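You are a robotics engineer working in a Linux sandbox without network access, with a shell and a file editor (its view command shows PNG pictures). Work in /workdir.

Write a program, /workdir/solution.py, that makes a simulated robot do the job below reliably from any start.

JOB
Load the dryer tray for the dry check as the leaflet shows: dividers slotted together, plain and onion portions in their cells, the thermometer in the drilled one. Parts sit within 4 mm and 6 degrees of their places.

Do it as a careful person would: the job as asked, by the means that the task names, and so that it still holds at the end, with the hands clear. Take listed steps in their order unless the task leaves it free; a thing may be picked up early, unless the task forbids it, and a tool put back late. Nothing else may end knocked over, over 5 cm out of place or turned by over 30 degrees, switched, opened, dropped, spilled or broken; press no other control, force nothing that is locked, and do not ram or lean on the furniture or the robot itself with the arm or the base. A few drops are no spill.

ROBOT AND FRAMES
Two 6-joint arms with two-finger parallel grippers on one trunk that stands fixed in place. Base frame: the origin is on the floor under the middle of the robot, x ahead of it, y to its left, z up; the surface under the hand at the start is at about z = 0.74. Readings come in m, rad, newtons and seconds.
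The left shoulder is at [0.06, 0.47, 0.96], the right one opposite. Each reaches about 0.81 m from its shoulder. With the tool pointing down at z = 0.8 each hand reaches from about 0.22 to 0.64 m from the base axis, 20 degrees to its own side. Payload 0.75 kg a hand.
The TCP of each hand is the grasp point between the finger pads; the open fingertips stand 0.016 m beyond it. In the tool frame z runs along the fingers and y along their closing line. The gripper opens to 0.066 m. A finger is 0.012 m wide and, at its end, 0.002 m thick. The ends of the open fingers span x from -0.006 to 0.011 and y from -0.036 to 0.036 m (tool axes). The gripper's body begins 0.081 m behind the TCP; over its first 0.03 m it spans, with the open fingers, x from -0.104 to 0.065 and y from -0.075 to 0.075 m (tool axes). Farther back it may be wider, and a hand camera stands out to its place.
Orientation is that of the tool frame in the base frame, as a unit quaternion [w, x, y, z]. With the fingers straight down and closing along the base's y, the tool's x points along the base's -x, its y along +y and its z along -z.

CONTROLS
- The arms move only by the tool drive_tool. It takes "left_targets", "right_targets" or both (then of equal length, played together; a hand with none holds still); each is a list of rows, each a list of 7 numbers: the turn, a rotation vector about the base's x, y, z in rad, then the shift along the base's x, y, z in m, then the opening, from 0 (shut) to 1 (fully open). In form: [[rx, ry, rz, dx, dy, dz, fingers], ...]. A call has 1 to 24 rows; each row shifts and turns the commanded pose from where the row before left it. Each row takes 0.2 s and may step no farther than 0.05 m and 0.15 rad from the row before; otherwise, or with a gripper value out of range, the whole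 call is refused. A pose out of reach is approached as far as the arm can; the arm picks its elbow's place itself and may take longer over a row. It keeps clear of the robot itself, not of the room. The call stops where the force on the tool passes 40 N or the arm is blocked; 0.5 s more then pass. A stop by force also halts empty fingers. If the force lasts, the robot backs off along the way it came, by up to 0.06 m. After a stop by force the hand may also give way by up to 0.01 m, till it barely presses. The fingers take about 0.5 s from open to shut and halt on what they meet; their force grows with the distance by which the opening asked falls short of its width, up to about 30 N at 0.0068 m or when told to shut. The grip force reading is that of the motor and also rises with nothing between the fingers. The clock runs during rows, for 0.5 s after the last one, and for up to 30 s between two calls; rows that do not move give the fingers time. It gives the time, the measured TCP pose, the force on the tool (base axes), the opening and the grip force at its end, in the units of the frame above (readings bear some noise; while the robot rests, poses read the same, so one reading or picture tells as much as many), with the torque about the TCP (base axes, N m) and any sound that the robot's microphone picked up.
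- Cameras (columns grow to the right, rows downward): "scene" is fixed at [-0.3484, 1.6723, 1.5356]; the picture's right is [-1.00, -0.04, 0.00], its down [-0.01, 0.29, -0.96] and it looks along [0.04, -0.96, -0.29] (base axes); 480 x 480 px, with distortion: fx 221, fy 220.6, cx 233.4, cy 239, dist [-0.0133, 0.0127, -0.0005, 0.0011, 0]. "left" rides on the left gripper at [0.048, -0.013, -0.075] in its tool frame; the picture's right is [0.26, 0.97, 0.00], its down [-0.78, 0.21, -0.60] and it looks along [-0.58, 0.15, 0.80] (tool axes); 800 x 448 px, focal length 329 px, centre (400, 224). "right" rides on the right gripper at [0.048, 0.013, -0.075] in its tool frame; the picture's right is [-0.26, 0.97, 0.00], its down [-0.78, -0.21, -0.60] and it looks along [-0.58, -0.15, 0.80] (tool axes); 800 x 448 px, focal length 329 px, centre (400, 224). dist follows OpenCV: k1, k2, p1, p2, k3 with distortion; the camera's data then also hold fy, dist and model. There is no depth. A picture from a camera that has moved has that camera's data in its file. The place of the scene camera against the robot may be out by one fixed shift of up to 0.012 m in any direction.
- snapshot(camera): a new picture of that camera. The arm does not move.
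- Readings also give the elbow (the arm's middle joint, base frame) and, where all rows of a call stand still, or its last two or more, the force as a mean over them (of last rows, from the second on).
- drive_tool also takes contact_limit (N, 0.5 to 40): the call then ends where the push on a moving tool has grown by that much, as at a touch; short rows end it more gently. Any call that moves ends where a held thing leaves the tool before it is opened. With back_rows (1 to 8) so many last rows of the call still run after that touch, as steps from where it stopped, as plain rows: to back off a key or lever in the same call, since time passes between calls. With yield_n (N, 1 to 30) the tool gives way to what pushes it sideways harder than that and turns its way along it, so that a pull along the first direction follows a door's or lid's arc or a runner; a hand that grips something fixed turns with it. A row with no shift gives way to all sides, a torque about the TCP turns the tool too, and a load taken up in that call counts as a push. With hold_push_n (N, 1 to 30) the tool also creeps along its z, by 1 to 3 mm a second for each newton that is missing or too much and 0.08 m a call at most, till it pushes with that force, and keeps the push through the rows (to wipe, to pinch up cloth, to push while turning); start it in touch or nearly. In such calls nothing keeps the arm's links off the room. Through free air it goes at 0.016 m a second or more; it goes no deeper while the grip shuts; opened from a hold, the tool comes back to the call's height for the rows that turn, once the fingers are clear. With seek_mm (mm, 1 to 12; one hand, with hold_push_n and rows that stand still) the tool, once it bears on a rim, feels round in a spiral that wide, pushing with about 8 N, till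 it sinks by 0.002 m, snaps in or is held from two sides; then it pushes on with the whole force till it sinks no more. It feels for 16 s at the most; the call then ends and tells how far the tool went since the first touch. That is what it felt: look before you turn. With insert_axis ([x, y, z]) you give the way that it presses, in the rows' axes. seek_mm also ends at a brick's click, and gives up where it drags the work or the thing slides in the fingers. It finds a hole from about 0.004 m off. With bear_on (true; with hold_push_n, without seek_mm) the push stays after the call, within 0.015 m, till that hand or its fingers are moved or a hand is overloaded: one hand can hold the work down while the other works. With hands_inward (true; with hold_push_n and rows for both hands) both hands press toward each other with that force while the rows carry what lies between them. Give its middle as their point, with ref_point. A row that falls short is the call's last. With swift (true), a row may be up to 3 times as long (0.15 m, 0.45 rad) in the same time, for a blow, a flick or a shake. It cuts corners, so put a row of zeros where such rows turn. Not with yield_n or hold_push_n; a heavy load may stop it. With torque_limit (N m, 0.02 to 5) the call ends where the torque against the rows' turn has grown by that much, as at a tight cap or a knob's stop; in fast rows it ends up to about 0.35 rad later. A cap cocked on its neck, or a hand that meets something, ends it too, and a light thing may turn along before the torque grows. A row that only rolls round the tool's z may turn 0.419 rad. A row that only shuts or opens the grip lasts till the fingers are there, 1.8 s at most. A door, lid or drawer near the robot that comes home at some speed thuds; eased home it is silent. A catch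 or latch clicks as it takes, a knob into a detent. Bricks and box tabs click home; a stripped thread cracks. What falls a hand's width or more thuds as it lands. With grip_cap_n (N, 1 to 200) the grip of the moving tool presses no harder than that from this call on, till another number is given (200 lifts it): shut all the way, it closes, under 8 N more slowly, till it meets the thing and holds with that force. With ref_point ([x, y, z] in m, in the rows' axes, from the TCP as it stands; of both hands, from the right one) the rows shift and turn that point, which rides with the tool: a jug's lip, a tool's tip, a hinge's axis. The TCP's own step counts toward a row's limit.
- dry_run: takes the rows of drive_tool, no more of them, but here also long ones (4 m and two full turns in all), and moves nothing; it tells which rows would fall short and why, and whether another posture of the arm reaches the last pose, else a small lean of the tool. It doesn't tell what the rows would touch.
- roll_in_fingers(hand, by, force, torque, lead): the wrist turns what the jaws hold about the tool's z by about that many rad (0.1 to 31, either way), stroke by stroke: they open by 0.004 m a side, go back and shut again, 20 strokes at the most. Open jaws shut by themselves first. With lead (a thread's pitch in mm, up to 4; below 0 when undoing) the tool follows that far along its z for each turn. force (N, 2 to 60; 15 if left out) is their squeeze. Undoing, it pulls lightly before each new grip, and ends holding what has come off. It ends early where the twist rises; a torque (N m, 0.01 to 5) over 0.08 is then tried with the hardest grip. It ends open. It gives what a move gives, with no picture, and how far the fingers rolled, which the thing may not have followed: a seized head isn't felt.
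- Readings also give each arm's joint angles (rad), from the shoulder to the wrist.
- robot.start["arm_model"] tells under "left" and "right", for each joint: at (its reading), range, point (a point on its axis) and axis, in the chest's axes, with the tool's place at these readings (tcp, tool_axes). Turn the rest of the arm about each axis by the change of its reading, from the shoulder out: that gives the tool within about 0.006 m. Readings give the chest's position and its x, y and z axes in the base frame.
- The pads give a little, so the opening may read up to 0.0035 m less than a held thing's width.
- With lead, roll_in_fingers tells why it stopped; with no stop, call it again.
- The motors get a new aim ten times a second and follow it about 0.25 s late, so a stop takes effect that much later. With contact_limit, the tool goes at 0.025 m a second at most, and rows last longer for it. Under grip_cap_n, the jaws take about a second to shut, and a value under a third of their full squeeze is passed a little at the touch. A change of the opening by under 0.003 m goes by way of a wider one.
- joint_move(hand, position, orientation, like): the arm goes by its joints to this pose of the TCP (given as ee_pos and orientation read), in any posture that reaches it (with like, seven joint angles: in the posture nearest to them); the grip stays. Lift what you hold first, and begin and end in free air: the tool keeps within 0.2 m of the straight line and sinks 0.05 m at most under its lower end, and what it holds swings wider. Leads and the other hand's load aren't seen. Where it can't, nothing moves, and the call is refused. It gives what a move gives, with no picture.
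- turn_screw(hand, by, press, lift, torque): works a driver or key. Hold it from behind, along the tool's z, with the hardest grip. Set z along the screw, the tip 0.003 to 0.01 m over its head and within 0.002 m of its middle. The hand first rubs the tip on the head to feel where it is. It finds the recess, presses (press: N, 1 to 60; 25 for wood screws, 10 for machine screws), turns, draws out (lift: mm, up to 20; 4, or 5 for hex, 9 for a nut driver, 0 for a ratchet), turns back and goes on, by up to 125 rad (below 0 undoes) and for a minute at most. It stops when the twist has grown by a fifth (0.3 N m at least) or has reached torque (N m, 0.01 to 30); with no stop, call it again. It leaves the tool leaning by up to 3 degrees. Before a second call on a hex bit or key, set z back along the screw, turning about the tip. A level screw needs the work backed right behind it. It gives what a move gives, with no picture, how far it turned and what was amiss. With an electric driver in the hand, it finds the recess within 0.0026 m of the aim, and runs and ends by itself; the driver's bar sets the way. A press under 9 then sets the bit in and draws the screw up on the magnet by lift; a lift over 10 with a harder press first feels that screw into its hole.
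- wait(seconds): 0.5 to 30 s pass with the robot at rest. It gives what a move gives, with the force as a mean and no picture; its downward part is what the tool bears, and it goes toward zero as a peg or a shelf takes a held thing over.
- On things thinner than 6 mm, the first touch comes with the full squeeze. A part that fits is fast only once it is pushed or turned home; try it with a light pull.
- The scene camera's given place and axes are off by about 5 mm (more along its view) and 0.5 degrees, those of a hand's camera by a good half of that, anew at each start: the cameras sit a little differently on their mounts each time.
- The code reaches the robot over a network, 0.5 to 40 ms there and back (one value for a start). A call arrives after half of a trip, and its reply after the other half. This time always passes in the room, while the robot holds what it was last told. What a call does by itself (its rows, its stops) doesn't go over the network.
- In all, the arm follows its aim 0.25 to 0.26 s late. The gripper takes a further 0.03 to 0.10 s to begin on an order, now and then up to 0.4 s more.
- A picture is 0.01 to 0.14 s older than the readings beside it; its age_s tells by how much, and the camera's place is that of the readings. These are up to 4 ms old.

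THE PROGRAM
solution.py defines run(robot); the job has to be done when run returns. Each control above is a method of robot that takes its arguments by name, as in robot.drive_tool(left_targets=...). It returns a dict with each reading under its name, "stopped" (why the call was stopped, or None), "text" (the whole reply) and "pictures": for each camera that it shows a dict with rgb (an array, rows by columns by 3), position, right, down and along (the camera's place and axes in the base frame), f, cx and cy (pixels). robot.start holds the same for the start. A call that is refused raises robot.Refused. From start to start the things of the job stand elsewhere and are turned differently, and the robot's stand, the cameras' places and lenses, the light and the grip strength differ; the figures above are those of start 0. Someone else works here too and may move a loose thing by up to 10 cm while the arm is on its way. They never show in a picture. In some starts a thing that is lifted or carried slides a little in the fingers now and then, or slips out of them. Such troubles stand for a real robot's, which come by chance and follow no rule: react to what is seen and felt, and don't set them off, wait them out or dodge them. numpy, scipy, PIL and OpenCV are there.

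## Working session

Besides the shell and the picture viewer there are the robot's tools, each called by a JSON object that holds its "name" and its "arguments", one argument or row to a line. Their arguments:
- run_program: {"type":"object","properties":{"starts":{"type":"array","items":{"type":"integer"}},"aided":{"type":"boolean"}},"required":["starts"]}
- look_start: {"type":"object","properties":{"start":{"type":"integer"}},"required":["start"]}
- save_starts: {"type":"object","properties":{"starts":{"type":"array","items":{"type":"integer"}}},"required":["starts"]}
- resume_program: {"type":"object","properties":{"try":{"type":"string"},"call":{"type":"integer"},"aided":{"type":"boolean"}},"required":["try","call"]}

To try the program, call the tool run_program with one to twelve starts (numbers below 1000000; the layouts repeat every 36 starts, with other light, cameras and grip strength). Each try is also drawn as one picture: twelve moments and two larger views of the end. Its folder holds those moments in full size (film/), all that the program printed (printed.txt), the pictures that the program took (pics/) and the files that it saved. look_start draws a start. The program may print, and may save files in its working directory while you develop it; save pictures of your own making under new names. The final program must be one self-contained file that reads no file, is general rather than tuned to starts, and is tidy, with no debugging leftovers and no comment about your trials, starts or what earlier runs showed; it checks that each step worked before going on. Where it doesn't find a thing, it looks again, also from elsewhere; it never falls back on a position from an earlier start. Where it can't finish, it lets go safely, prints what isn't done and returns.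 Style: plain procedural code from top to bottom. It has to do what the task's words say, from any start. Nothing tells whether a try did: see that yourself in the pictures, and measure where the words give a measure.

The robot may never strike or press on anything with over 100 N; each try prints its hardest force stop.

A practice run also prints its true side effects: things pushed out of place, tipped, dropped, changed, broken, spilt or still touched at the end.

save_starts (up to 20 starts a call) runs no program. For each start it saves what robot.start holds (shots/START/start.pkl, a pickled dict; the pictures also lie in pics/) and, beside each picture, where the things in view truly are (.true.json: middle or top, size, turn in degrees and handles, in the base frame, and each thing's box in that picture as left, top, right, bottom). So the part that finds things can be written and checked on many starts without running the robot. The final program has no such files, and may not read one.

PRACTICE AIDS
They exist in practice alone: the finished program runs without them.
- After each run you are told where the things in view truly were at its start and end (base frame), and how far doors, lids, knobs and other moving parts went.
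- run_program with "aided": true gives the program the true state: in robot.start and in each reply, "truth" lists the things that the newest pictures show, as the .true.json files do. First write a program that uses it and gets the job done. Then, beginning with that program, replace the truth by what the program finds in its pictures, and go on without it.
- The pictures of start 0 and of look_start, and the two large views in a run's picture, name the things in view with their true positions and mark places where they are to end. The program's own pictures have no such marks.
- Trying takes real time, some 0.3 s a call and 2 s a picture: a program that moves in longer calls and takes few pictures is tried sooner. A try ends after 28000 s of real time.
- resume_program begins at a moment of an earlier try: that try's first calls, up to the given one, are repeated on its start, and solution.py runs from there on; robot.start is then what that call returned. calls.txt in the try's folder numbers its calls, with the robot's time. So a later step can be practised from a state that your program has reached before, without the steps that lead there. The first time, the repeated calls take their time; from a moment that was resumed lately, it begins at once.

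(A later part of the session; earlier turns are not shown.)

```bash
cd /workdir/src && cat a_base.py b_arm.py c_things.py
```

```text
"""Load the dryer tray: dividers, portions and thermometer, in the leaflet's order."""
import itertools
from types import SimpleNamespace

import cv2
import numpy as np
from scipy.spatial.transform import Rotation

HANDS = ("left", "right")
UP = np.array([0.0, 0.0, 1.0])


class Trouble(Exception):
    """A step has failed."""


# ------------------------------------------------------------------ geometry

def turn(vector):
    return Rotation.from_rotvec(vector).as_matrix()


def turn_of(matrix):
    return Rotation.from_matrix(matrix).as_rotvec()


def frame(rotation, position):
    pose = np.eye(4)
    pose[:3, :3], pose[:3, 3] = rotation, position
    return pose


def shift(x=0.0, y=0.0, z=0.0):
    return frame(np.eye(3), (x, y, z))


def about(axis, angle):
    """A turn about the x (0), y (1) or z (2) axis, as a pose."""
    pose, i, j = np.eye(4), (axis + 1) % 3, (axis + 2) % 3
    pose[i, i] = pose[j, j] = np.cos(angle)
    pose[j, i], pose[i, j] = np.sin(angle), -np.sin(angle)
    return pose


def flat(x, y, z, yaw):
    return shift(x, y, z) @ about(2, yaw)


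def yaw_of(pose):
    return np.arctan2(pose[1, 0], pose[0, 0])


def inverse(pose):
    return frame(pose[:3, :3].T, -pose[:3, :3].T @ pose[:3, 3])


def place_of(pose, points):
    return np.asarray(points) @ pose[:3, :3].T + pose[:3, 3]


def nudged(pose, step):
    """The pose after a shift and a turn about its own origin, both in outer axes."""
    return frame(turn(step[3:]) @ pose[:3, :3], pose[:3, 3] + step[:3])


def step_between(a, b):
    return np.r_[b[:3, 3] - a[:3, 3], turn_of(b[:3, :3] @ a[:3, :3].T)]


def unit(vector):
    return vector / np.linalg.norm(vector, axis=-1, keepdims=True)


# ------------------------------------------------------------------ the arms

SHOULDER = (0.06, 0.47, 0.96)
ELBOW_OFFSET, UPPER_ARM, FOREARM, HAND_LENGTH = 0.0595, 0.3, 0.3, 0.2
JOINT_LOW = np.array([-2.0, -1.0, 0.5, -2.2, 0.25, -2.95])
JOINT_HIGH = np.array([2.0, 1.21, 2.6, 2.2, 2.1, 2.95])
STIFFNESS = np.array([43.0, 133.0, 227.0, 25.0, 85.0, 14.0])
STRETCHED_ELBOW, FULL_OPENING = 0.92, 0.066


def new_arm(name, start):
    """An arm's state. Offsets, base and mount are refined from its camera's pictures."""
    side = 1 if name == "left" else -1
    arm = SimpleNamespace(name=name, side=side, offsets=np.zeros(6), fingers=1.0,
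                          base=shift(SHOULDER[0], side * SHOULDER[1], SHOULDER[2]),
                          play=np.zeros(6), keenness=1.0)
    arm.given_base = arm.base.copy()
    read_arm(arm, start)
    picture = start["pictures"][name]
    axes = np.array([picture["right"], picture["down"], picture["along"]]).T
    arm.mount = inverse(tool_pose(arm)) @ frame(turn(turn_of(axes)), picture["position"])
    arm.given_mount = arm.mount.copy()
    arm.focal, arm.centre = picture["f"], np.array([picture["cx"], picture["cy"]]) - 0.5
    return arm


def chain(side, base, q):
    """The tool's pose, and each joint's axis and a point on it."""
    pose, axes, points = base, [], []
    links = (None, None, shift(ELBOW_OFFSET, 0, UPPER_ARM), shift(0, 0, FOREARM), None, None)
    for angle, axis, link in zip(q, (2, 1, 1, 2, 1, 2), links):
        sign = -side if axis == 2 else 1
        pose = (pose if link is None else pose @ link) @ about(axis, sign * angle)
        axes.append(sign * pose[:3, axis])
        points.append(pose[:3, 3])
    return pose @ shift(0, 0, HAND_LENGTH), np.array(axes), np.array(points)


def tool_pose(arm, q=None):
    """Where the tool truly is at these joint readings."""
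    return chain(arm.side, arm.base, (arm.q if q is None else q) + arm.offsets)[0]


def joints_for(arm, poses):
    """The joint readings that put the tool at a pose (or at each of many), or as near as the arm stretches."""
    local = np.moveaxis(inverse(arm.base) @ poses, (-2, -1), (0, 1))
    x, y, z = local[:3, 3] - HAND_LENGTH * local[:3, 2]
    chord, out = np.hypot(ELBOW_OFFSET, UPPER_ARM), np.hypot(x, y)
    crank, heading = np.arctan2(ELBOW_OFFSET, UPPER_ARM), np.arctan2(y, x)
    bend = np.arccos(np.clip((out**2 + z**2 - chord**2 - FOREARM**2) / (2 * chord * FOREARM), -1, 1))
    shoulder = np.arctan2(out, z) - crank - np.arctan2(FOREARM * np.sin(bend), chord + FOREARM * np.cos(bend))
    pitch = shoulder + bend + crank
    ahead = np.cos(heading) * local[0] + np.sin(heading) * local[1]
    across = np.cos(heading) * local[1] - np.sin(heading) * local[0]
    under, along = np.cos(pitch) * ahead - np.sin(pitch) * local[2], np.sin(pitch) * ahead + np.cos(pitch) * local[2]
    return np.stack([-arm.side * heading, shoulder, bend + crank, -arm.side * np.arctan2(across[2], under[2]),
                     np.arccos(np.clip(along[2], -1, 1)), -arm.side * np.arctan2(along[1], -along[0])],
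                    axis=-1) - arm.offsets


def joint_margin(arm, poses):
    """How far the joints stay from their limits at a pose (or at each of many); below zero it is out of reach."""
    q = joints_for(arm, poses)
    return np.minimum(q - JOINT_LOW, JOINT_HIGH - q).min(axis=-1)


def read_arm(arm, reply):
    q = np.delete(reply[arm.name + "_joint angles"], 2)
    pose, axes, points = chain(arm.side, arm.given_base, q)
    levers = np.cross(axes, pose[:3, 3] - points).T
    miss = reply[arm.name + "_ee_pos"] - pose[:3, 3]
    arm.q = q + levers.T @ np.linalg.solve(levers @ levers.T + 0.05 * np.eye(3), miss)
    arm.width = reply[arm.name + "_grip_width"]
    arm.force = np.array(reply[arm.name + "_force"])
    arm.torques = np.r_[np.cross(axes[:3], points[4] - points[:3]) @ arm.force,
                        axes[3:] @ reply[arm.name + "_ft_torque"]]


def half_play(q):
    """Half of the stretch over which friction holds each joint while its command moves."""
    stretch = UPPER_ARM * np.sin(q[1] + 0.2) + FOREARM * np.sin(q[1] + q[2])
    return np.array([0.0028, 0.0085 + 0.023 * stretch, 0.0068, 0.002, 0.0033, 0.0038])


def sag(q):
    """How far the joints rest from their commands, friction apart."""
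    return np.array([0, 0.018 + half_play(q)[1], -0.017, 0, 0.002, 0])


def commands_along(arm, path, relax):
    """Joint commands that make the joints follow the path: each reversal first takes up the play.
    With `relax`, a joint that pauses stops pulling against its friction."""
    play, last = np.clip(arm.play, -1, 1), arm.q
    commands = [last + arm.play * half_play(last) - sag(last)]
    for q in path:
        moving = np.abs(q - last) > 0.0009
        way = np.sign(q - last)
        play = np.where(moving, way * np.maximum(way * play, arm.keenness), play * (not relax))
        if len(commands) == 1 and len(path) > 1 and np.abs(play - arm.play).max() > 0.5:
            commands.append(last + play * half_play(last) - sag(last))
        last = np.where(moving, q, last)
        commands.append(last + play * half_play(last) - sag(last))
    return commands, play


def by_turns(w, paths):
    """What is left of the paths, in stairs on which a stretched arm moves its shoulder and its elbow by turns."""
    now = np.array([w.arms[hand].q for hand in paths])
    points = np.stack(list(paths.values()), axis=1)
    points, stairs = [now, *points[np.abs(points - now).sum(axis=(1, 2)).argmin():]], []
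        if min(a[:, 2].min(), b[:, 2].min()) > STRETCHED_ELBOW:
            stairs.append(b)
            continue
        steps = np.linspace(a, b, 2 + int(np.abs(b - a)[:, 2].max() / 0.025))
        for low, high in zip(steps, steps[1:]):
            corner = high.copy()
            corner[:, 1:3] = np.minimum(low, high)[:, 1:3]
            stairs += [corner, corner, high, high]
    return dict(zip(paths, np.stack(stairs, axis=1)))


def rows_for(arm, commands, fingers):
    poses = [chain(arm.side, arm.given_base, q)[0] for q in commands]
    steps = [step_between(a, b) for a, b in zip(poses, poses[1:])]
    return [[*map(float, step[3:]), *map(float, step[:3]), float(fingers)] for step in steps]


def split_long(rows):
    """Cut rows that step too far into equal parts, for all hands alike."""
    count = max(map(len, rows.values()))
    rows = {hand: [[0.0] * 6 + r[0][6:]] * (count - len(r)) + r for hand, r in rows.items()}
    result = {hand: [] for hand in rows}
    for i in range(count):
        parts = 1 + int(max(max(np.linalg.norm(r[i][:3]) / 0.149, np.linalg.norm(r[i][3:6]) / 0.049)
                            for r in rows.values()))
        for hand, r in rows.items():
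            result[hand] += [[value / parts for value in r[i][:6]] + r[i][6:]] * parts
    return result


def drive(w, rows, **options):
    """Play rows of any number and read the arms. A call that is stopped is a trouble."""
    for first in range(0, max(map(len, rows.values())), 24):
        reply = w.robot.drive_tool(**{hand + "_targets": r[first:first + 24] for hand, r in rows.items()}, **options)
        for arm in w.arms.values():
            read_arm(arm, reply)
        if reply["stopped"]:
            for arm in (w.arms[hand] for hand in rows):
                arm.play = np.clip(([0, 0.8, 0.2, 0, 0, 0] - arm.torques) / STIFFNESS / half_play(arm.q), -1, 1)
            raise Trouble("a move was stopped: " + reply["stopped"])


def follow(w, paths, rest=1, touching=False, relax=False):
    """Drive the hands along joint paths of equal length; what a touching hand falls short by stays as a push.

    In a stretched arm the friction of shoulder and elbow together can read as a force that stops the call.
    """
    plans = {hand: commands_along(w.arms[hand], path, relax) for hand, path in paths.items()}
    try:
        drive(w, split_long({hand: rows_for(w.arms[hand], commands + commands[-1:] * rest, w.arms[hand].fingers)
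                             for hand, (commands, _) in plans.items()}))
    except Trouble as stop:
        if relax or "force" not in str(stop) or all(w.arms[hand].q[2] > STRETCHED_ELBOW for hand in paths):
            raise
        note(w, "by turns", str(stop)[:60], [w.arms[hand].q[1:3].round(2).tolist() for hand in paths])
        return follow(w, by_turns(w, paths), rest, touching, relax=True)
    for hand, (_, play) in plans.items():
        arm = w.arms[hand]
        short = paths[hand][-1] - arm.q
        blocked = touching & (np.abs(short) > 0.004)
        arm.play = play + blocked * short / half_play(arm.q)


def without_reversal(arm, q):
    """Joints near q that spare the shoulder a small reversal, whose play would spoil a fine move."""
    back = arm.q[1] - q[1]
    if not 0 < back * np.clip(arm.play[1], -1, 1) < 0.012:
        return q
    pose, axes, points = chain(arm.side, arm.base, q + arm.offsets)
    effect = (np.c_[np.cross(axes, pose[:3, 3] - points), axes] * [1, 1, 0.3, 0.1, 0.1, 0.1]).T
    others = np.linalg.lstsq(np.delete(effect, 1, axis=1), -back * effect[:, 1], rcond=None)[0]
    return q + np.insert(others, 1, back)


def line(w, goals, pace=0.03, rest=1, touching=False):
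    """Move the tools in straight lines to their goals, by `pace` metres a row."""
    starts = {hand: tool_pose(w.arms[hand]) for hand in goals}
    steps = {hand: step_between(starts[hand], goal) for hand, goal in goals.items()}
    count = 1 + int(max(max(np.linalg.norm(s[:3]), np.linalg.norm(s[3:]) / 4) for s in steps.values()) / pace)
    paths = {}
    for hand in goals:
        arm = w.arms[hand]
        path = joints_for(arm, np.array([nudged(starts[hand], steps[hand] * (i + 1) / count) for i in range(count)]))
        path = np.clip(np.unwrap([arm.q, *path], axis=0)[1:], JOINT_LOW - 0.1, JOINT_HIGH + [0.1, 0.01, 0.1, 0.1, 0.1, 0.1])
        paths[hand] = [without_reversal(arm, q) for q in path] if pace < 0.015 else path
    follow(w, paths, rest, touching)


def miss_of(w, goals):
    return max((goal[:3, 3] - tool_pose(w.arms[hand])[:3, 3] for hand, goal in goals.items()), key=np.linalg.norm)


def raised(goals, height):
    return {hand: shift(z=height) @ goal for hand, goal in goals.items()}


def settle(w, goals, tolerance=0.0009, touching=False, axes=2):
    """Move to the goals slowly, and again while the tools stand beside them; after an overshoot, less keenly."""
    arms, before = [w.arms[hand] for hand in goals], np.zeros(axes)
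    try:
        for _ in range(6):
            line(w, goals, 0.008, touching=touching)
            miss = miss_of(w, goals)[:axes]
            if np.abs(miss).max() < tolerance:
                break
            for arm in arms:
                arm.keenness *= 0.6 if miss @ before < 0 else 1
            before = miss
    finally:
        for arm in arms:
            arm.keenness = 1.0


def travel(w, goals, arch=0.04, pace=0.04):
    """Move the tools in arches through free air; the wrists turn as their joints allow."""
    ends = {hand: joints_for(w.arms[hand], goal) for hand, goal in goals.items()}
    starts = {hand: tool_pose(w.arms[hand]) for hand in goals}
    count = 1 + int(max(max(np.linalg.norm(goals[hand][:3, 3] - starts[hand][:3, 3]),
                            np.abs(ends[hand] - w.arms[hand].q).max() / 3) for hand in goals) / pace)
    paths = {hand: [] for hand in goals}
    for (hand, goal), i in itertools.product(goals.items(), range(count)):
        arm, part = w.arms[hand], (i + 1) / count
        q = arm.q + part * (ends[hand] - arm.q)
        pose = tool_pose(arm, q)
        pose[:3, 3] = starts[hand][:3, 3] + part * (goal[:3, 3] - starts[hand][:3, 3])
        pose[2, 3] += min(arch, 0.02 * (i + 1), 0.02 * (count - 1 - i))
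        paths[hand].append(joints_for(arm, pose) if joint_margin(arm, pose) > -0.02 else q)
    follow(w, paths, rest=2)


def set_fingers(w, hands, width):
    for hand in hands:
        w.arms[hand].fingers = min(width / FULL_OPENING, 1.0)
    drive(w, {hand: [[0.0] * 6 + [w.arms[hand].fingers]] for hand in hands})


# ------------------------------------------------------------------ the things

TABLE_TOP, BOARD_TOP, TRAY_FLOOR = 0.740, 0.748, 0.751
PITCH, NOTCH = 0.0984, 0.005
NOTCHES = PITCH * np.array([-1.5, -0.5, 0.5, 1.5])


def block(length, width, height, x=0.0, z=0.0, y=0.0):
    """A box as its lowest and highest corner."""
    half = np.array([length, width, height]) / 2
    return np.array([[x, y, z] - half, [x, y, z] + half])


def divider_blocks(length, foot, notches, notched_side):
    """A strip with a foot at each end and notches of half its height."""
    inner = length / 2 - 0.003
    cuts = [-inner] + [x + side * NOTCH / 2 for x in notches for side in (-1, 1)] + [inner]
    return ([block(2 * inner, 0.003, 0.008, z=-0.004 * notched_side)]
            + [block(b - a, 0.003, 0.008, (a + b) / 2, 0.004 * notched_side) for a, b in zip(cuts[::2], cuts[1::2])]
            + [block(0.003, foot, 0.016, end * (inner + 0.0015)) for end in (-1, 1)])


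def kind(size, blocks, colour, ground=None, rounding=0.0, rough=0.0002, spacing=0.008, solids=None):
    """A kind of thing: the rounded blocks that make its outline, its colour, the colour behind its edges,
    their roughness, and the solids that it fills."""
    return SimpleNamespace(size=np.array(size), blocks=blocks, colour=colour, ground=ground, rounding=rounding,
                           rough=rough, spacing=spacing, solids=np.array(blocks if solids is None else solids))


TRAY_SOLIDS = ([block(0.5, 0.19, 0.003, z=-0.009)] + [block(0.52, 0.006, 0.02, y=y) for y in (-0.0985, 0.0985)]
               + [block(0.006, 0.2, 0.02, x=x) for x in (-0.2565, 0.2565)])
KINDS = {
    "board": kind((0.9, 0.375, 0.008), [block(0.9, 0.375, 0.008)], "green", "grey", rough=0.0005),
    "tray": kind((0.52, 0.204, 0.021), [block(0.5168, 0.2006, 0.0001, z=0.0089)], "grey", "green", 0.0012, 0.0005,
                 solids=TRAY_SOLIDS),
    "long": kind((0.498, 0.04, 0.016), divider_blocks(0.498, 0.04, NOTCHES, 1), "blue", spacing=0.0035),
    "cross": kind((0.183, 0.016, 0.016), divider_blocks(0.183, 0.016, [0.0], -1), "blue", spacing=0.0025),
    "portion": kind((0.09, 0.058, 0.022), [block(0.0803, 0.0484, 0.015, z=0.0005)], "brown", None, 0.0038,
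                    0.0008, 0.003, [block(0.088, 0.056, 0.022)]),
    "thermometer": kind((0.03, 0.03, 0.073), [], "steel", solids=[block(0.027, 0.027, 0.009),
                                                                  block(0.003, 0.003, 0.032, z=-0.0205)]),
    "stand": kind((0.044, 0.044, 0.026), [], "dark", solids=[block(0.04, 0.04, 0.006, z=-0.01), block(0.019, 0.019, 0.026)]),
    "fingers": kind((0, 0, 0), [], "dark", rough=0.00005),
}
FINGER_EDGES = np.array([[[0.00884, -0.00069, 0.016], [0.01634, 0.01418, -0.02]],
                         [[0.00233, -0.00215, 0.016], [-0.01402, 0.00236, -0.03]]])
FINGER_HULLS = [[(0.0068, 0, 0.017), (0.0068, 0.002, 0.017), (-0.005, 0, 0.017), (0.021, 0.021, -0.038),
                 (0.018, 0, -0.038), (-0.02, 0.001, -0.06), (-0.02, 0.026, -0.06)],
                [(x, y, z) for x, z in ((0.015, -0.035), (0.027, -0.047), (0.03, -0.06), (0, -0.07))
                 for y in (0.001, 0.023)]]
CORNERS = np.array(list(itertools.product((-0.5, 0.5), repeat=3)))


def new_thing(name, pose, hand=None):
    """A thing's pose is in the base frame or, while a hand holds it, in that hand's tool frame."""
    return SimpleNamespace(name=name, sort=name, kind=KINDS[name], pose=pose, hand=hand, in_tray=False,
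                           shown=0, seen=0.0, ends_seen=0.0, sighting=0.0, handled=0, inspected=True, tolerance=0.003)


def the(w, sort):
    return next((thing for thing in w.things if thing.sort == sort), None)


def surroundings(w):
    """The bin and the leaflet that stand behind the board, as boxes with their poses."""
    board = flat(*w.board.pose[:2, 3], TABLE_TOP, yaw_of(w.board.pose) % np.pi - np.pi / 2)
    return [(board, block(0.3, 0.37, 0.16, x=0.38, y=0.07)), (board, block(0.24, 0.43, 0.16, x=0.38, y=0.07)),
            (board, block(0.24, 0.36, 0.28, x=0.38, y=0.07)),
            (board @ shift(0.205, -0.38) @ about(1, np.pi / 6), block(0.2, 0.47, 0.4, x=0.1, z=0.12))]


def move_to(w, thing, pose):
    """Note a thing's new pose; the tray takes its contents along."""
    if thing.name == "tray":
        for other in w.things:
            if other.in_tray:
                other.pose = pose @ inverse(thing.pose) @ other.pose
    thing.pose = pose


def where(w, thing):
    return thing.pose if thing.hand is None else tool_pose(w.arms[thing.hand]) @ thing.pose


def over_tray(w, x, y):
    return (np.abs(place_of(inverse(w.tray.pose), (x, y, 0))[:2]) < w.tray.kind.size[:2] / 2).all()


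def resting(w, name, x, y, yaw):
    """The pose of a thing that lies in the tray, on the board, on the table or aslant across the board's edge."""
    size, board = KINDS[name].size, w.board.pose
    if over_tray(w, x, y):
        return flat(x, y, TRAY_FLOOR + size[2] / 2, yaw)
    beyond = np.abs(place_of(inverse(board), (x, y, 0))[:2]) - w.board.kind.size[:2] / 2
    axis = int(beyond.argmax())
    outward = board[:3, axis] * np.sign(board[:2, axis] @ ((x, y) - board[:2, 3]))
    extent = np.abs(outward @ about(2, yaw)[:3, :2]) @ size[:2] / 2
    if beyond[axis] <= 0:
        return flat(x, y, BOARD_TOP + size[2] / 2, yaw)
    if beyond[axis] >= extent:
        return flat(x, y, TABLE_TOP + size[2] / 2, yaw)
    slope = (BOARD_TOP - TABLE_TOP) / (beyond[axis] + extent)
    return nudged(flat(x, y, TABLE_TOP + slope * extent + size[2] / 2, yaw),
                  np.r_[0, 0, 0, np.cross(UP, outward) * min(slope, 0.25)])
```

```bash
cd /workdir/src && cat d_see.py e_find.py
```

```text
# ------------------------------------------------------------------ pictures

def ramp(value, zero, one):
    return np.clip((value - zero) / (one - zero), 0, 1)


def white_balance(pictures):
    """Gains that give the green board its known colour."""
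    pixels = np.vstack([rgb[::4, ::4].reshape(-1, 3) for rgb in pictures]) + 4.0
    tints = np.log(pixels[:, [0, 2]] / pixels[:, [1]])
    centre = np.array([-0.38, -0.16])
    for radius in (0.2, 0.15, 0.1, 0.1):
        board = (np.linalg.norm(tints - centre, axis=1) < radius) & (pixels[:, 1] > 50)
        centre = np.median(tints[board], axis=0)
    red, blue = np.exp([-0.36, -0.12] - centre)
    return np.float32([red, 1, blue]) * np.float32(104 / np.median(pixels[board, 1]))


def colour_maps(rgb, gains):
    """How surely each pixel has each of the colours that matter here, from 0 to 255."""
    smooth = (cv2.GaussianBlur(np.float32(rgb), (0, 0), 0.7) + 4) * gains
    red, blue = np.log(smooth[..., 0] / smooth[..., 1]), np.log(smooth[..., 2] / smooth[..., 1])
    bright, plain = smooth.max(axis=2), ramp(np.hypot(red, blue), 0.22, 0.12)
    maps = {"blue": ramp(blue, 0.14, 0.32) * ramp(red, -0.05, -0.25),
            "green": ramp(red, -0.1, -0.24) * ramp(blue, 0.04, -0.04) * ramp(red, -0.85, -0.65) * ramp(bright, 18, 28),
            "brown": ramp(red, 0.0, 0.1) * ramp(red - blue, 0.22, 0.38),
            "grey": plain * ramp(bright, 55, 75),
            "dark": ramp(bright, 68, 52)}
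    shaded = ramp(bright, 30, 20) * (1 - maps["blue"]) * ramp(cv2.blur(maps["brown"], (61, 61)), 0.02, 0.1)
    maps["brown"] = np.maximum(maps["brown"], shaded)
    return {name: np.uint8(255 * value) for name, value in maps.items()}


def pixels_of(arm, camera, points):
    """Where points of the base frame lie in the picture, and their depths."""
    local = place_of(inverse(camera), points)
    return arm.centre + arm.focal * local[:, :2] / np.maximum(local[:, 2:], 1e-3), local[:, 2]


def sample(image, pixels):
    grid = np.float32(pixels.reshape(len(pixels), -1, 2))
    values = cv2.remap(image, grid, None, cv2.INTER_LINEAR)
    return np.float32(values).reshape(pixels.shape[:-1] + image.shape[2:])


SURVEYING = np.array([0.0005] * 3 + [0.0018] * 3)
WORKING = np.array([0.0005, 0.0005, 0.0012, 0.004, 0.004, 0.002])
WATCHING = np.array([0.0025] * 3 + [0.007] * 3)


def look(w, hand, doubt=WORKING):
    """Take a picture with a hand's camera, and note how the arms stood and how doubtful its pose is."""
    rgb = np.ascontiguousarray(w.robot.snapshot(camera=hand)["pictures"][hand]["rgb"])
    return SimpleNamespace(arm=w.arms[hand], rgb=rgb, colours=None, doubt=doubt, slack=np.zeros(6),
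                           stances=[(arm, arm.q, arm.width) for arm in w.arms.values()], width=w.arms[hand].width)


def colours_of(view):
    if view.colours is None:
        view.colours = colour_maps(view.rgb, view.arm.gains)
    return view.colours


def joints_in(view, arm):
    return next(q for other, q, _ in view.stances if other is arm)


def tool_in(view, arm):
    return nudged(tool_pose(arm, joints_in(view, arm)), view.slack * (arm is view.arm))


def camera_in(view):
    return tool_in(view, view.arm) @ view.arm.mount


def pose_in(w, view, thing):
    return thing.pose if thing.hand is None else tool_in(view, w.arms[thing.hand]) @ thing.pose


def clear_of_fingers(view):
    """A mask of the pixels that the fingers of both hands leave free."""
    mask, camera = np.full(view.rgb.shape[:2], 255, np.uint8), camera_in(view)
    for (arm, _, width), hull, side in itertools.product(view.stances, FINGER_HULLS, (-1, 1)):
        points = place_of(tool_in(view, arm), (np.array(hull) + (0, width / 2, 0)) * (1, side, 1))
        pixels, depths = pixels_of(view.arm, camera, points)
        if arm is view.arm or depths.min() > 0.02:
            cv2.fillConvexPoly(mask, cv2.convexHull(np.int32(np.clip(pixels, -3000, 3000))), 0)
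    return cv2.erode(mask, np.ones((9, 9), np.uint8), borderType=cv2.BORDER_CONSTANT, borderValue=0)


# ------------------------------------------------------------------ fitting outlines to pictures

def block_outline(corners, eye, spacing):
    """Points on a box's outline as seen from the eye, each with its outward and its lengthwise direction."""
    rows, facing = [np.zeros((0, 9))], np.array([eye < corners[0], eye > corners[1]])
    for along, a, b in itertools.product(range(3), (0, 1), (0, 1)):
        i, j = (along + 1) % 3, (along + 2) % 3
        if facing[a, i] != facing[b, j]:
            count = max(1, int((corners[1, along] - corners[0, along]) / spacing))
            edge = np.zeros((count, 9))
            edge[:, along] = np.linspace(*corners[:, along], 2 * count + 1)[1::2]
            edge[:, [i, j, 3 + i, 3 + j, 6 + along]] = corners[a, i], corners[b, j], 2 * a - 1, 2 * b - 1, 1
            rows.append(edge)
    return np.vstack(rows)


def finger_outline(width):
    rows = []
    for side, (edge, front) in itertools.product((-1, 1), zip(FINGER_EDGES, (1, -1))):
        tip, root = (edge + (0, width / 2, 0)) * (1, side, 1)
        rows += [np.r_[tip + part * (root - tip), front, 0, 0, unit(root - tip)] for part in np.linspace(0.2, 1, 25)]
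    return np.array(rows)


def hidden_by(thing, pose, eye, points, alike):
    """Which sight lines meet the thing before the points or, if it is coloured alike, anywhere."""
    start = place_of(inverse(pose), eye)
    rays = place_of(inverse(pose), points) - start
    cuts = (thing.kind.solids[:, :, None] - start) / np.where(np.abs(rays) < 1e-9, 1e-9, rays)
    enter, leave = cuts.min(axis=1).max(axis=2), cuts.max(axis=1).min(axis=2)
    return ((enter < leave) & (leave > 0) & ((enter < 1) | alike)).any(axis=0)


def find_edges(view, inside, outside, pixels, normals, reach):
    """Search across the expected outline for the change of colour. Returns its offsets and how clear it is."""
    steps = np.arange(-reach - 4, reach + 5)
    across = pixels[:, None] + steps[:, None] * normals[:, None]
    within, without = sample(inside, across), sample(outside, across)
    at = np.arange(4, len(steps) - 4)
    clarity = np.minimum((within[:, at - 1] + within[:, at - 2]) / 2,
                         (without[:, at + 2] + without[:, at + 3] + without[:, at + 4]) / 3) / 255
    clarity *= 1 - 0.4 * (steps[at] / reach) ** 2
    offsets = np.float64(steps[at][clarity.argmax(axis=1)])
    for _ in range(2):
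        profile = sample(view.rgb, pixels[:, None] + (offsets[:, None] + np.linspace(-2.5, 2.5, 11))[..., None]
                         * normals[:, None])
        ground = profile[:, -2:].mean(axis=1, keepdims=True)
        contrast = profile[:, :2].mean(axis=1, keepdims=True) - ground
        share = ((profile - ground) * contrast).sum(axis=2) / ((contrast**2).sum(axis=2) + 1e-6)
        offsets += (np.clip(share, 0, 1).sum(axis=1) - 5.5) / 2
    return offsets, clarity.max(axis=1)


def measure(w, view, thing, free_pixels, doubt):
    """Compare a thing's expected outline with a picture, searching as far as `doubt` metres from it."""
    arm, camera, pose, shape = view.arm, camera_in(view), pose_in(w, view, thing), thing.kind
    eye = camera[:3, 3]
    if thing.name == "fingers":
        outline = finger_outline(view.width)
    else:
        outline = np.vstack([block_outline(b, place_of(inverse(pose), eye), shape.spacing) for b in shape.blocks])
    points, ends = place_of(pose, outline[:, :3]), np.abs(outline[:, 0]) > shape.size[0] / 2 - 0.006
    planes = unit(np.cross(points - eye, outline[:, 6:] @ pose[:3, :3].T))
    planes *= np.sign((planes * (outline[:, 3:6] @ pose[:3, :3].T)).sum(axis=1))[:, None]
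    points += shape.rounding * planes
    pixels, depths = pixels_of(arm, camera, points)
    keep = (depths > 0.03) & (depths < 0.6) & (np.abs(pixels - arm.centre) < arm.centre - 5).all(axis=1)
    if thing.name != "fingers" and keep.any():
        keep[keep] = sample(free_pixels, pixels[keep]) > 250
        apart = np.unique(np.round(np.c_[pixels / 4, planes]), axis=0, return_index=True)[1]
        keep &= np.isin(np.arange(len(keep)), apart)
        beside = points + planes * 3 * depths[:, None] / arm.focal
        for other in w.things:
            if keep.any() and other.name != "board" and not (other is thing and thing.name == "portion"):
                keep[keep] = ~hidden_by(other, pose_in(w, view, other), eye, beside[keep],
                                        other.kind.colour == shape.colour != "grey")
    if keep.sum() < 3:
        return None
    points, pixels, depths, planes = points[keep], pixels[keep], depths[keep], planes[keep]
    slant = planes @ camera[:3, :2]
    scale = depths * np.linalg.norm(slant, axis=1) / arm.focal
    colours = colours_of(view)
    outside = colours[shape.ground] if shape.ground else 255 - colours[shape.colour]
    reach = int(np.clip(doubt / np.median(scale), 3, 45))
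    offsets, clarity = find_edges(view, colours[shape.colour], outside, pixels, unit(slant), reach)
    return SimpleNamespace(view=view, thing=thing, clear=clarity > 0.4, gaps=offsets * scale,
                           slopes=np.c_[planes, np.cross(points, planes)], ends=ends[keep],
                           noise=np.hypot(np.hypot(0.4 * scale, shape.rough), (reach - 3) * scale / 5),
                           pixels=pixels, normals=unit(slant), scale=scale)  # dev


def twists(pose, axes=None):
    """Shifts and turns about a pose's origin, along the given axes, as twists about the base's origin."""
    axes = np.eye(3) if axes is None else axes
    return np.block([[axes, np.cross(pose[:3, 3], axes.T).T], [np.zeros((3, 3)), axes]])


def arm_twists(view, arm):
    """How the tool moves with the arm's joint offsets and with its base."""
    _, axes, points = chain(arm.side, arm.base, joints_in(view, arm) + arm.offsets)
    return np.hstack([np.c_[np.cross(points, axes), axes].T, twists(arm.base)])


ARM_DOUBT = np.r_[0.02, 0.02, 0.02, 0.05, 0.02, 0.03, [0.003] * 3, [0.012] * 3, [0.0025] * 3, [0.003] * 3]


def gap_slopes(w, found, columns, size):
    """How a measured outline moves against its camera with each unknown."""
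    view, thing, result = found.view, found.thing, np.zeros((6, size))
    for hand, sign in ((view.arm.name, -1), (thing.hand, 1)):
        if hand == view.arm.name:
            result[:, columns[id(view)]] += sign * twists(tool_in(view, view.arm))
        if hand in columns:
            result[:, columns[hand][:12]] += sign * arm_twists(view, w.arms[hand])
    if view.arm.name in columns:
        result[:, columns[view.arm.name][12:]] -= twists(camera_in(view), tool_in(view, view.arm)[:3, :3])
    if thing.in_tray and id(w.tray) in columns:
        result[:, columns[id(w.tray)]] += twists(w.tray.pose)
    if id(thing) in columns:
        axes = None if thing.hand is None else tool_in(view, w.arms[thing.hand])[:3, :3]
        result[:, columns[id(thing)]] += twists(pose_in(w, view, thing), axes)
    return result


def fit(w, views, loose, fixed=(), doubts=(0.008, 0.005, 0.003, 0.001, 0.001), calibrate=False, unseen=None):
    """Move the loose things, given as (thing, doubt of its pose), till their outlines match the pictures.

    Each picture's camera pose gives a little, held by the fixed things; with `calibrate`, so do the arms'
    offsets, bases and camera mounts. Each thing's `shown` becomes the number of its outline's points in view,
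    `seen` the share of them that match, and `ends_seen` the share that is found at its ends.
    """
    things = [thing for thing, _ in loose if thing is not unseen] + [thing for thing in fixed if thing.name != "thermometer"]
    arms = list(w.arms.values()) if calibrate else []
    priors = ([(id(thing), doubt) for thing, doubt in loose] + [(arm.name, ARM_DOUBT) for arm in arms]
              + [(id(view), view.doubt) for view in views])
    ends = np.cumsum([len(doubt) for _, doubt in priors])
    columns = {key: np.arange(end - len(doubt), end) for (key, doubt), end in zip(priors, ends)}
    stiffness = 1 / np.concatenate([doubt for _, doubt in priors]) ** 2
    strain = np.concatenate([np.zeros(6 * len(loose))]
                            + [np.r_[arm.offsets, step_between(arm.given_base, arm.base),
                                     step_between(arm.given_mount, arm.mount)] for arm in arms]
                            + [view.slack for view in views])
    for doubt in doubts:
        masks = [clear_of_fingers(view) for view in views]
        measured = [measure(w, view, thing, mask, doubt) for view, mask in zip(views, masks) for thing in things
                    if thing.name != "fingers" or thing.hand == view.arm.name]
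        measured = [found for found in measured if found is not None]
        slopes = [gap_slopes(w, found, columns, ends[-1]) for found in measured]
        change = np.zeros(ends[-1])
        for _ in range(4):
            information, pull = np.diag(stiffness), -stiffness * strain
            for found, slope in zip(measured, slopes):
                misses = (found.gaps - found.slopes @ (slope @ change)) / found.noise
                weights = found.clear / (1 + (misses / 2) ** 2) ** 2 / found.noise**2 / max(3, found.clear.sum() / 12)
                information += slope.T @ ((found.slopes.T * weights) @ found.slopes) @ slope
                pull += slope.T @ (found.slopes.T @ (weights * found.gaps))
            change = np.linalg.solve(information, pull)
        strain += change
        for thing, _ in loose:
            move_to(w, thing, nudged(thing.pose, change[columns[id(thing)]]))
        for arm in arms:
            offsets, base, mount = change[columns[arm.name]].reshape(3, 6)
            arm.offsets, arm.base, arm.mount = arm.offsets + offsets, nudged(arm.base, base), nudged(arm.mount, mount)
        for view in views:
            view.slack = view.slack + change[columns[id(view)]]
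    for thing in things:
        own = [(found.clear, np.abs(found.gaps) < 2.5 * found.noise, found.ends)
               for found in measured if found.thing is thing]
        clear, near, ends = np.hstack([np.zeros((3, 0), bool), *own])
        thing.shown, thing.seen = len(clear), (clear & near).sum() / (5 + len(clear))
        thing.ends_seen = (2 + (clear & ends).sum()) / (3 + ends.sum())
    w.measured = measured  # dev


# ------------------------------------------------------------------ finding things

COUNTS = {"long": 1, "cross": 4, "portion": 10}
CELL = 0.002
WORK_AREA = np.array([[0.2, -0.72], [0.9, 0.72]])
LYING = np.array([0.02, 0.02, 1e-4, 1e-4, 1e-4, 0.2])


def plan_view(views, maps, masks, height):
    """Maps made from the pictures, laid on a level plane and blended; rows run along y. Unseen cells are NaN."""
    xs, ys = np.meshgrid(*[np.arange(low, high, CELL) for low, high in WORK_AREA.T])
    points = np.c_[xs.ravel(), ys.ravel(), np.full(xs.size, height)]
    total, weights = np.zeros(xs.shape), np.zeros(xs.shape)
    for view, values, mask in zip(views, maps, masks):
        camera = camera_in(view)
        pixels, depths = pixels_of(view.arm, camera, points)
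        pixels = np.where(depths[:, None] > 0.03, pixels, -9).reshape(*xs.shape, 2)
        ranges = np.linalg.norm(points - camera[:3, 3], axis=1).reshape(xs.shape)
        weight = (sample(mask, pixels) > 250) * (camera[2, 3] - height) ** 2 / ranges**3
        total += weight * sample(values, pixels) / 255
        weights += weight
    return np.float32(np.where(weights > 0.15, total / np.maximum(weights, 1e-9), np.nan))


def colour_plan(views, colour, height):
    return plan_view(views, [colours_of(view)[colour] for view in views], map(clear_of_fingers, views), height)


def best_rectangle(plan, size, rim, yaws):
    """The rectangle that is fullest of the colour while its rim is emptiest: score, x, y and yaw."""
    side, best = int(np.hypot(*plan.shape)), (-1.0, 0.0, 0.0, 0.0)
    inner = np.maximum(np.round(np.array(size) / CELL / 2).astype(int) * 2 - 1, 1)
    outer = inner + 2 * round(rim / CELL)
    filled, middle = np.nan_to_num(plan, nan=0.3), np.array(plan.shape[::-1]) / 2
    for yaw in yaws:
        axes = about(2, yaw)[:2, :2]
        warp = np.c_[axes, middle - axes @ (side / 2, side / 2)]
        turned = cv2.warpAffine(filled, warp, (side, side), flags=cv2.INTER_LINEAR | cv2.WARP_INVERSE_MAP)
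        core, whole = (cv2.boxFilter(turned, -1, tuple(map(int, box)), normalize=False) for box in (inner, outer))
        _, score, _, spot = cv2.minMaxLoc(core / float(inner.prod()) - (whole - core) / float(outer.prod() - inner.prod()))
        if score > best[0]:
            best = (score, *(WORK_AREA[0] + CELL * (warp @ (*spot, 1))), yaw)
    return best


def outline_cells(pose, size):
    return np.int32((place_of(pose, CORNERS[[0, 2, 6, 4]] * size)[:, :2] - WORK_AREA[0]) / CELL + 0.5)


def area_of(plan, pose, size):
    return cv2.fillConvexPoly(np.zeros_like(plan), outline_cells(pose, size), 1)


def find_all(w, views, name, count):
    """Find up to `count` things of a kind that are not yet known."""
    shape = KINDS[name]
    plan = colour_plan(views, shape.colour, BOARD_TOP + shape.size[2] - 0.004)
    for pose, (low, high) in surroundings(w)[:1]:
        cv2.fillConvexPoly(plan, outline_cells(pose @ shift(*(low + high) / 2), high - low), 0)
    size = shape.size[:2] if name == "portion" else (shape.size[0], 0.005)
    yaws = np.radians(np.arange(0, 180, {"long": 1, "cross": 2, "portion": 5}[name]))
    found, known = [], [thing for thing in w.things if thing.kind.colour == shape.colour and thing.hand is None]
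    while len(found) < count:
        for thing in known + found:
            cv2.fillConvexPoly(plan, outline_cells(thing.pose, thing.kind.size + 0.008), 0)
        score, x, y, yaw = best_rectangle(plan, size, 0.014, yaws)
        if score < 0.35:
            break
        reach = 12 if shape.colour == "blue" else 0
        poses = [flat(x, y, 0, yaw) @ shift(CELL * along) for along in range(-reach, reach + 1)]
        pose = max(poses, key=lambda pose: np.nansum(plan * area_of(plan, pose, shape.size + 0.002)))
        found.append(new_thing(name, resting(w, name, *pose[:2, 3], yaw)))
    return found


def find_board(views):
    green = cv2.morphologyEx(np.uint8(colour_plan(views, "green", BOARD_TOP) > 0.5), cv2.MORPH_OPEN, np.ones((7, 7)))
    _, labels, stats, _ = cv2.connectedComponentsWithStats(green)
    large = np.flatnonzero(stats[:, cv2.CC_STAT_AREA] > 0.01 / CELL**2)
    cells = np.argwhere(np.isin(labels, large[large > 0]))
    if not len(cells):
        raise Trouble("the board is not in view")
    middle, (length, width), angle = cv2.minAreaRect(np.float32(cells[:, ::-1]))
    yaw = np.radians(angle + 90 * (width > length))
    return new_thing("board", flat(*(WORK_AREA[0] + CELL * np.array(middle)), BOARD_TOP - 0.004, yaw))


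def find_tray(w, views):
    plan = sum(colour_plan(views, colour, BOARD_TOP + 0.015) for colour in ("grey", "brown"))
    plan *= area_of(plan, w.board.pose, w.board.kind.size)
    score, x, y, yaw = best_rectangle(plan, KINDS["tray"].size[:2], 0.02, np.radians(np.arange(60, 121, 2)))
    if score < 0.4:
        raise Trouble("the tray is not in view")
    return new_thing("tray", flat(x, y, BOARD_TOP + 0.0105, yaw - np.pi))


def find_stand(w, views):
    plan = colour_plan(views, "dark", BOARD_TOP + 0.008)
    plan *= area_of(plan, w.board.pose, w.board.kind.size)
    for thing in w.things[1:]:
        cv2.fillConvexPoly(plan, outline_cells(thing.pose, thing.kind.size + 0.008), 0)
    score, x, y, _ = best_rectangle(plan, (0.04, 0.04), 0.01, [0.0])
    return [new_thing("stand", shift(x, y, BOARD_TOP + 0.013))] if score > 0.3 else []


def calibrate(w, views):
    """Find the board, the tray and the dividers, and calibrate both arms against them."""
    for arm in w.arms.values():
        arm.offsets, arm.base, arm.mount = np.zeros(6), arm.given_base, arm.given_mount
        arm.gains = white_balance([view.rgb for view in views if view.arm is arm])
    w.things, fingers = [], [new_thing("fingers", np.eye(4), hand) for hand in HANDS]
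    fit(w, views, [], fingers, (0.005, 0.003, 0.001), calibrate=True)
    w.board = find_board(views)
    w.things = [w.board]
    fit(w, views, [(w.board, LYING)], fingers, (0.04, 0.03, 0.02, 0.01, 0.005), calibrate=True)
    w.tray = find_tray(w, views)
    w.things.append(w.tray)
    fit(w, views, [(thing, LYING) for thing in w.things], fingers, (0.015, 0.008, 0.004), calibrate=True)
    for name, count in COUNTS.items():
        w.things += find_all(w, views, name, count)
    for doubts in ((0.006, 0.004), (0.003, 0.002), (0.001,)):
        fit(w, views, [(thing, LYING) for thing in w.things], fingers, doubts, calibrate=True)
        for thing in w.things[2:]:
            thing.pose = resting(w, thing.name, *thing.pose[:2, 3], yaw_of(thing.pose))
    w.things[2:] = filter(borne_out, w.things[2:])
    w.things += find_stand(w, views)
```

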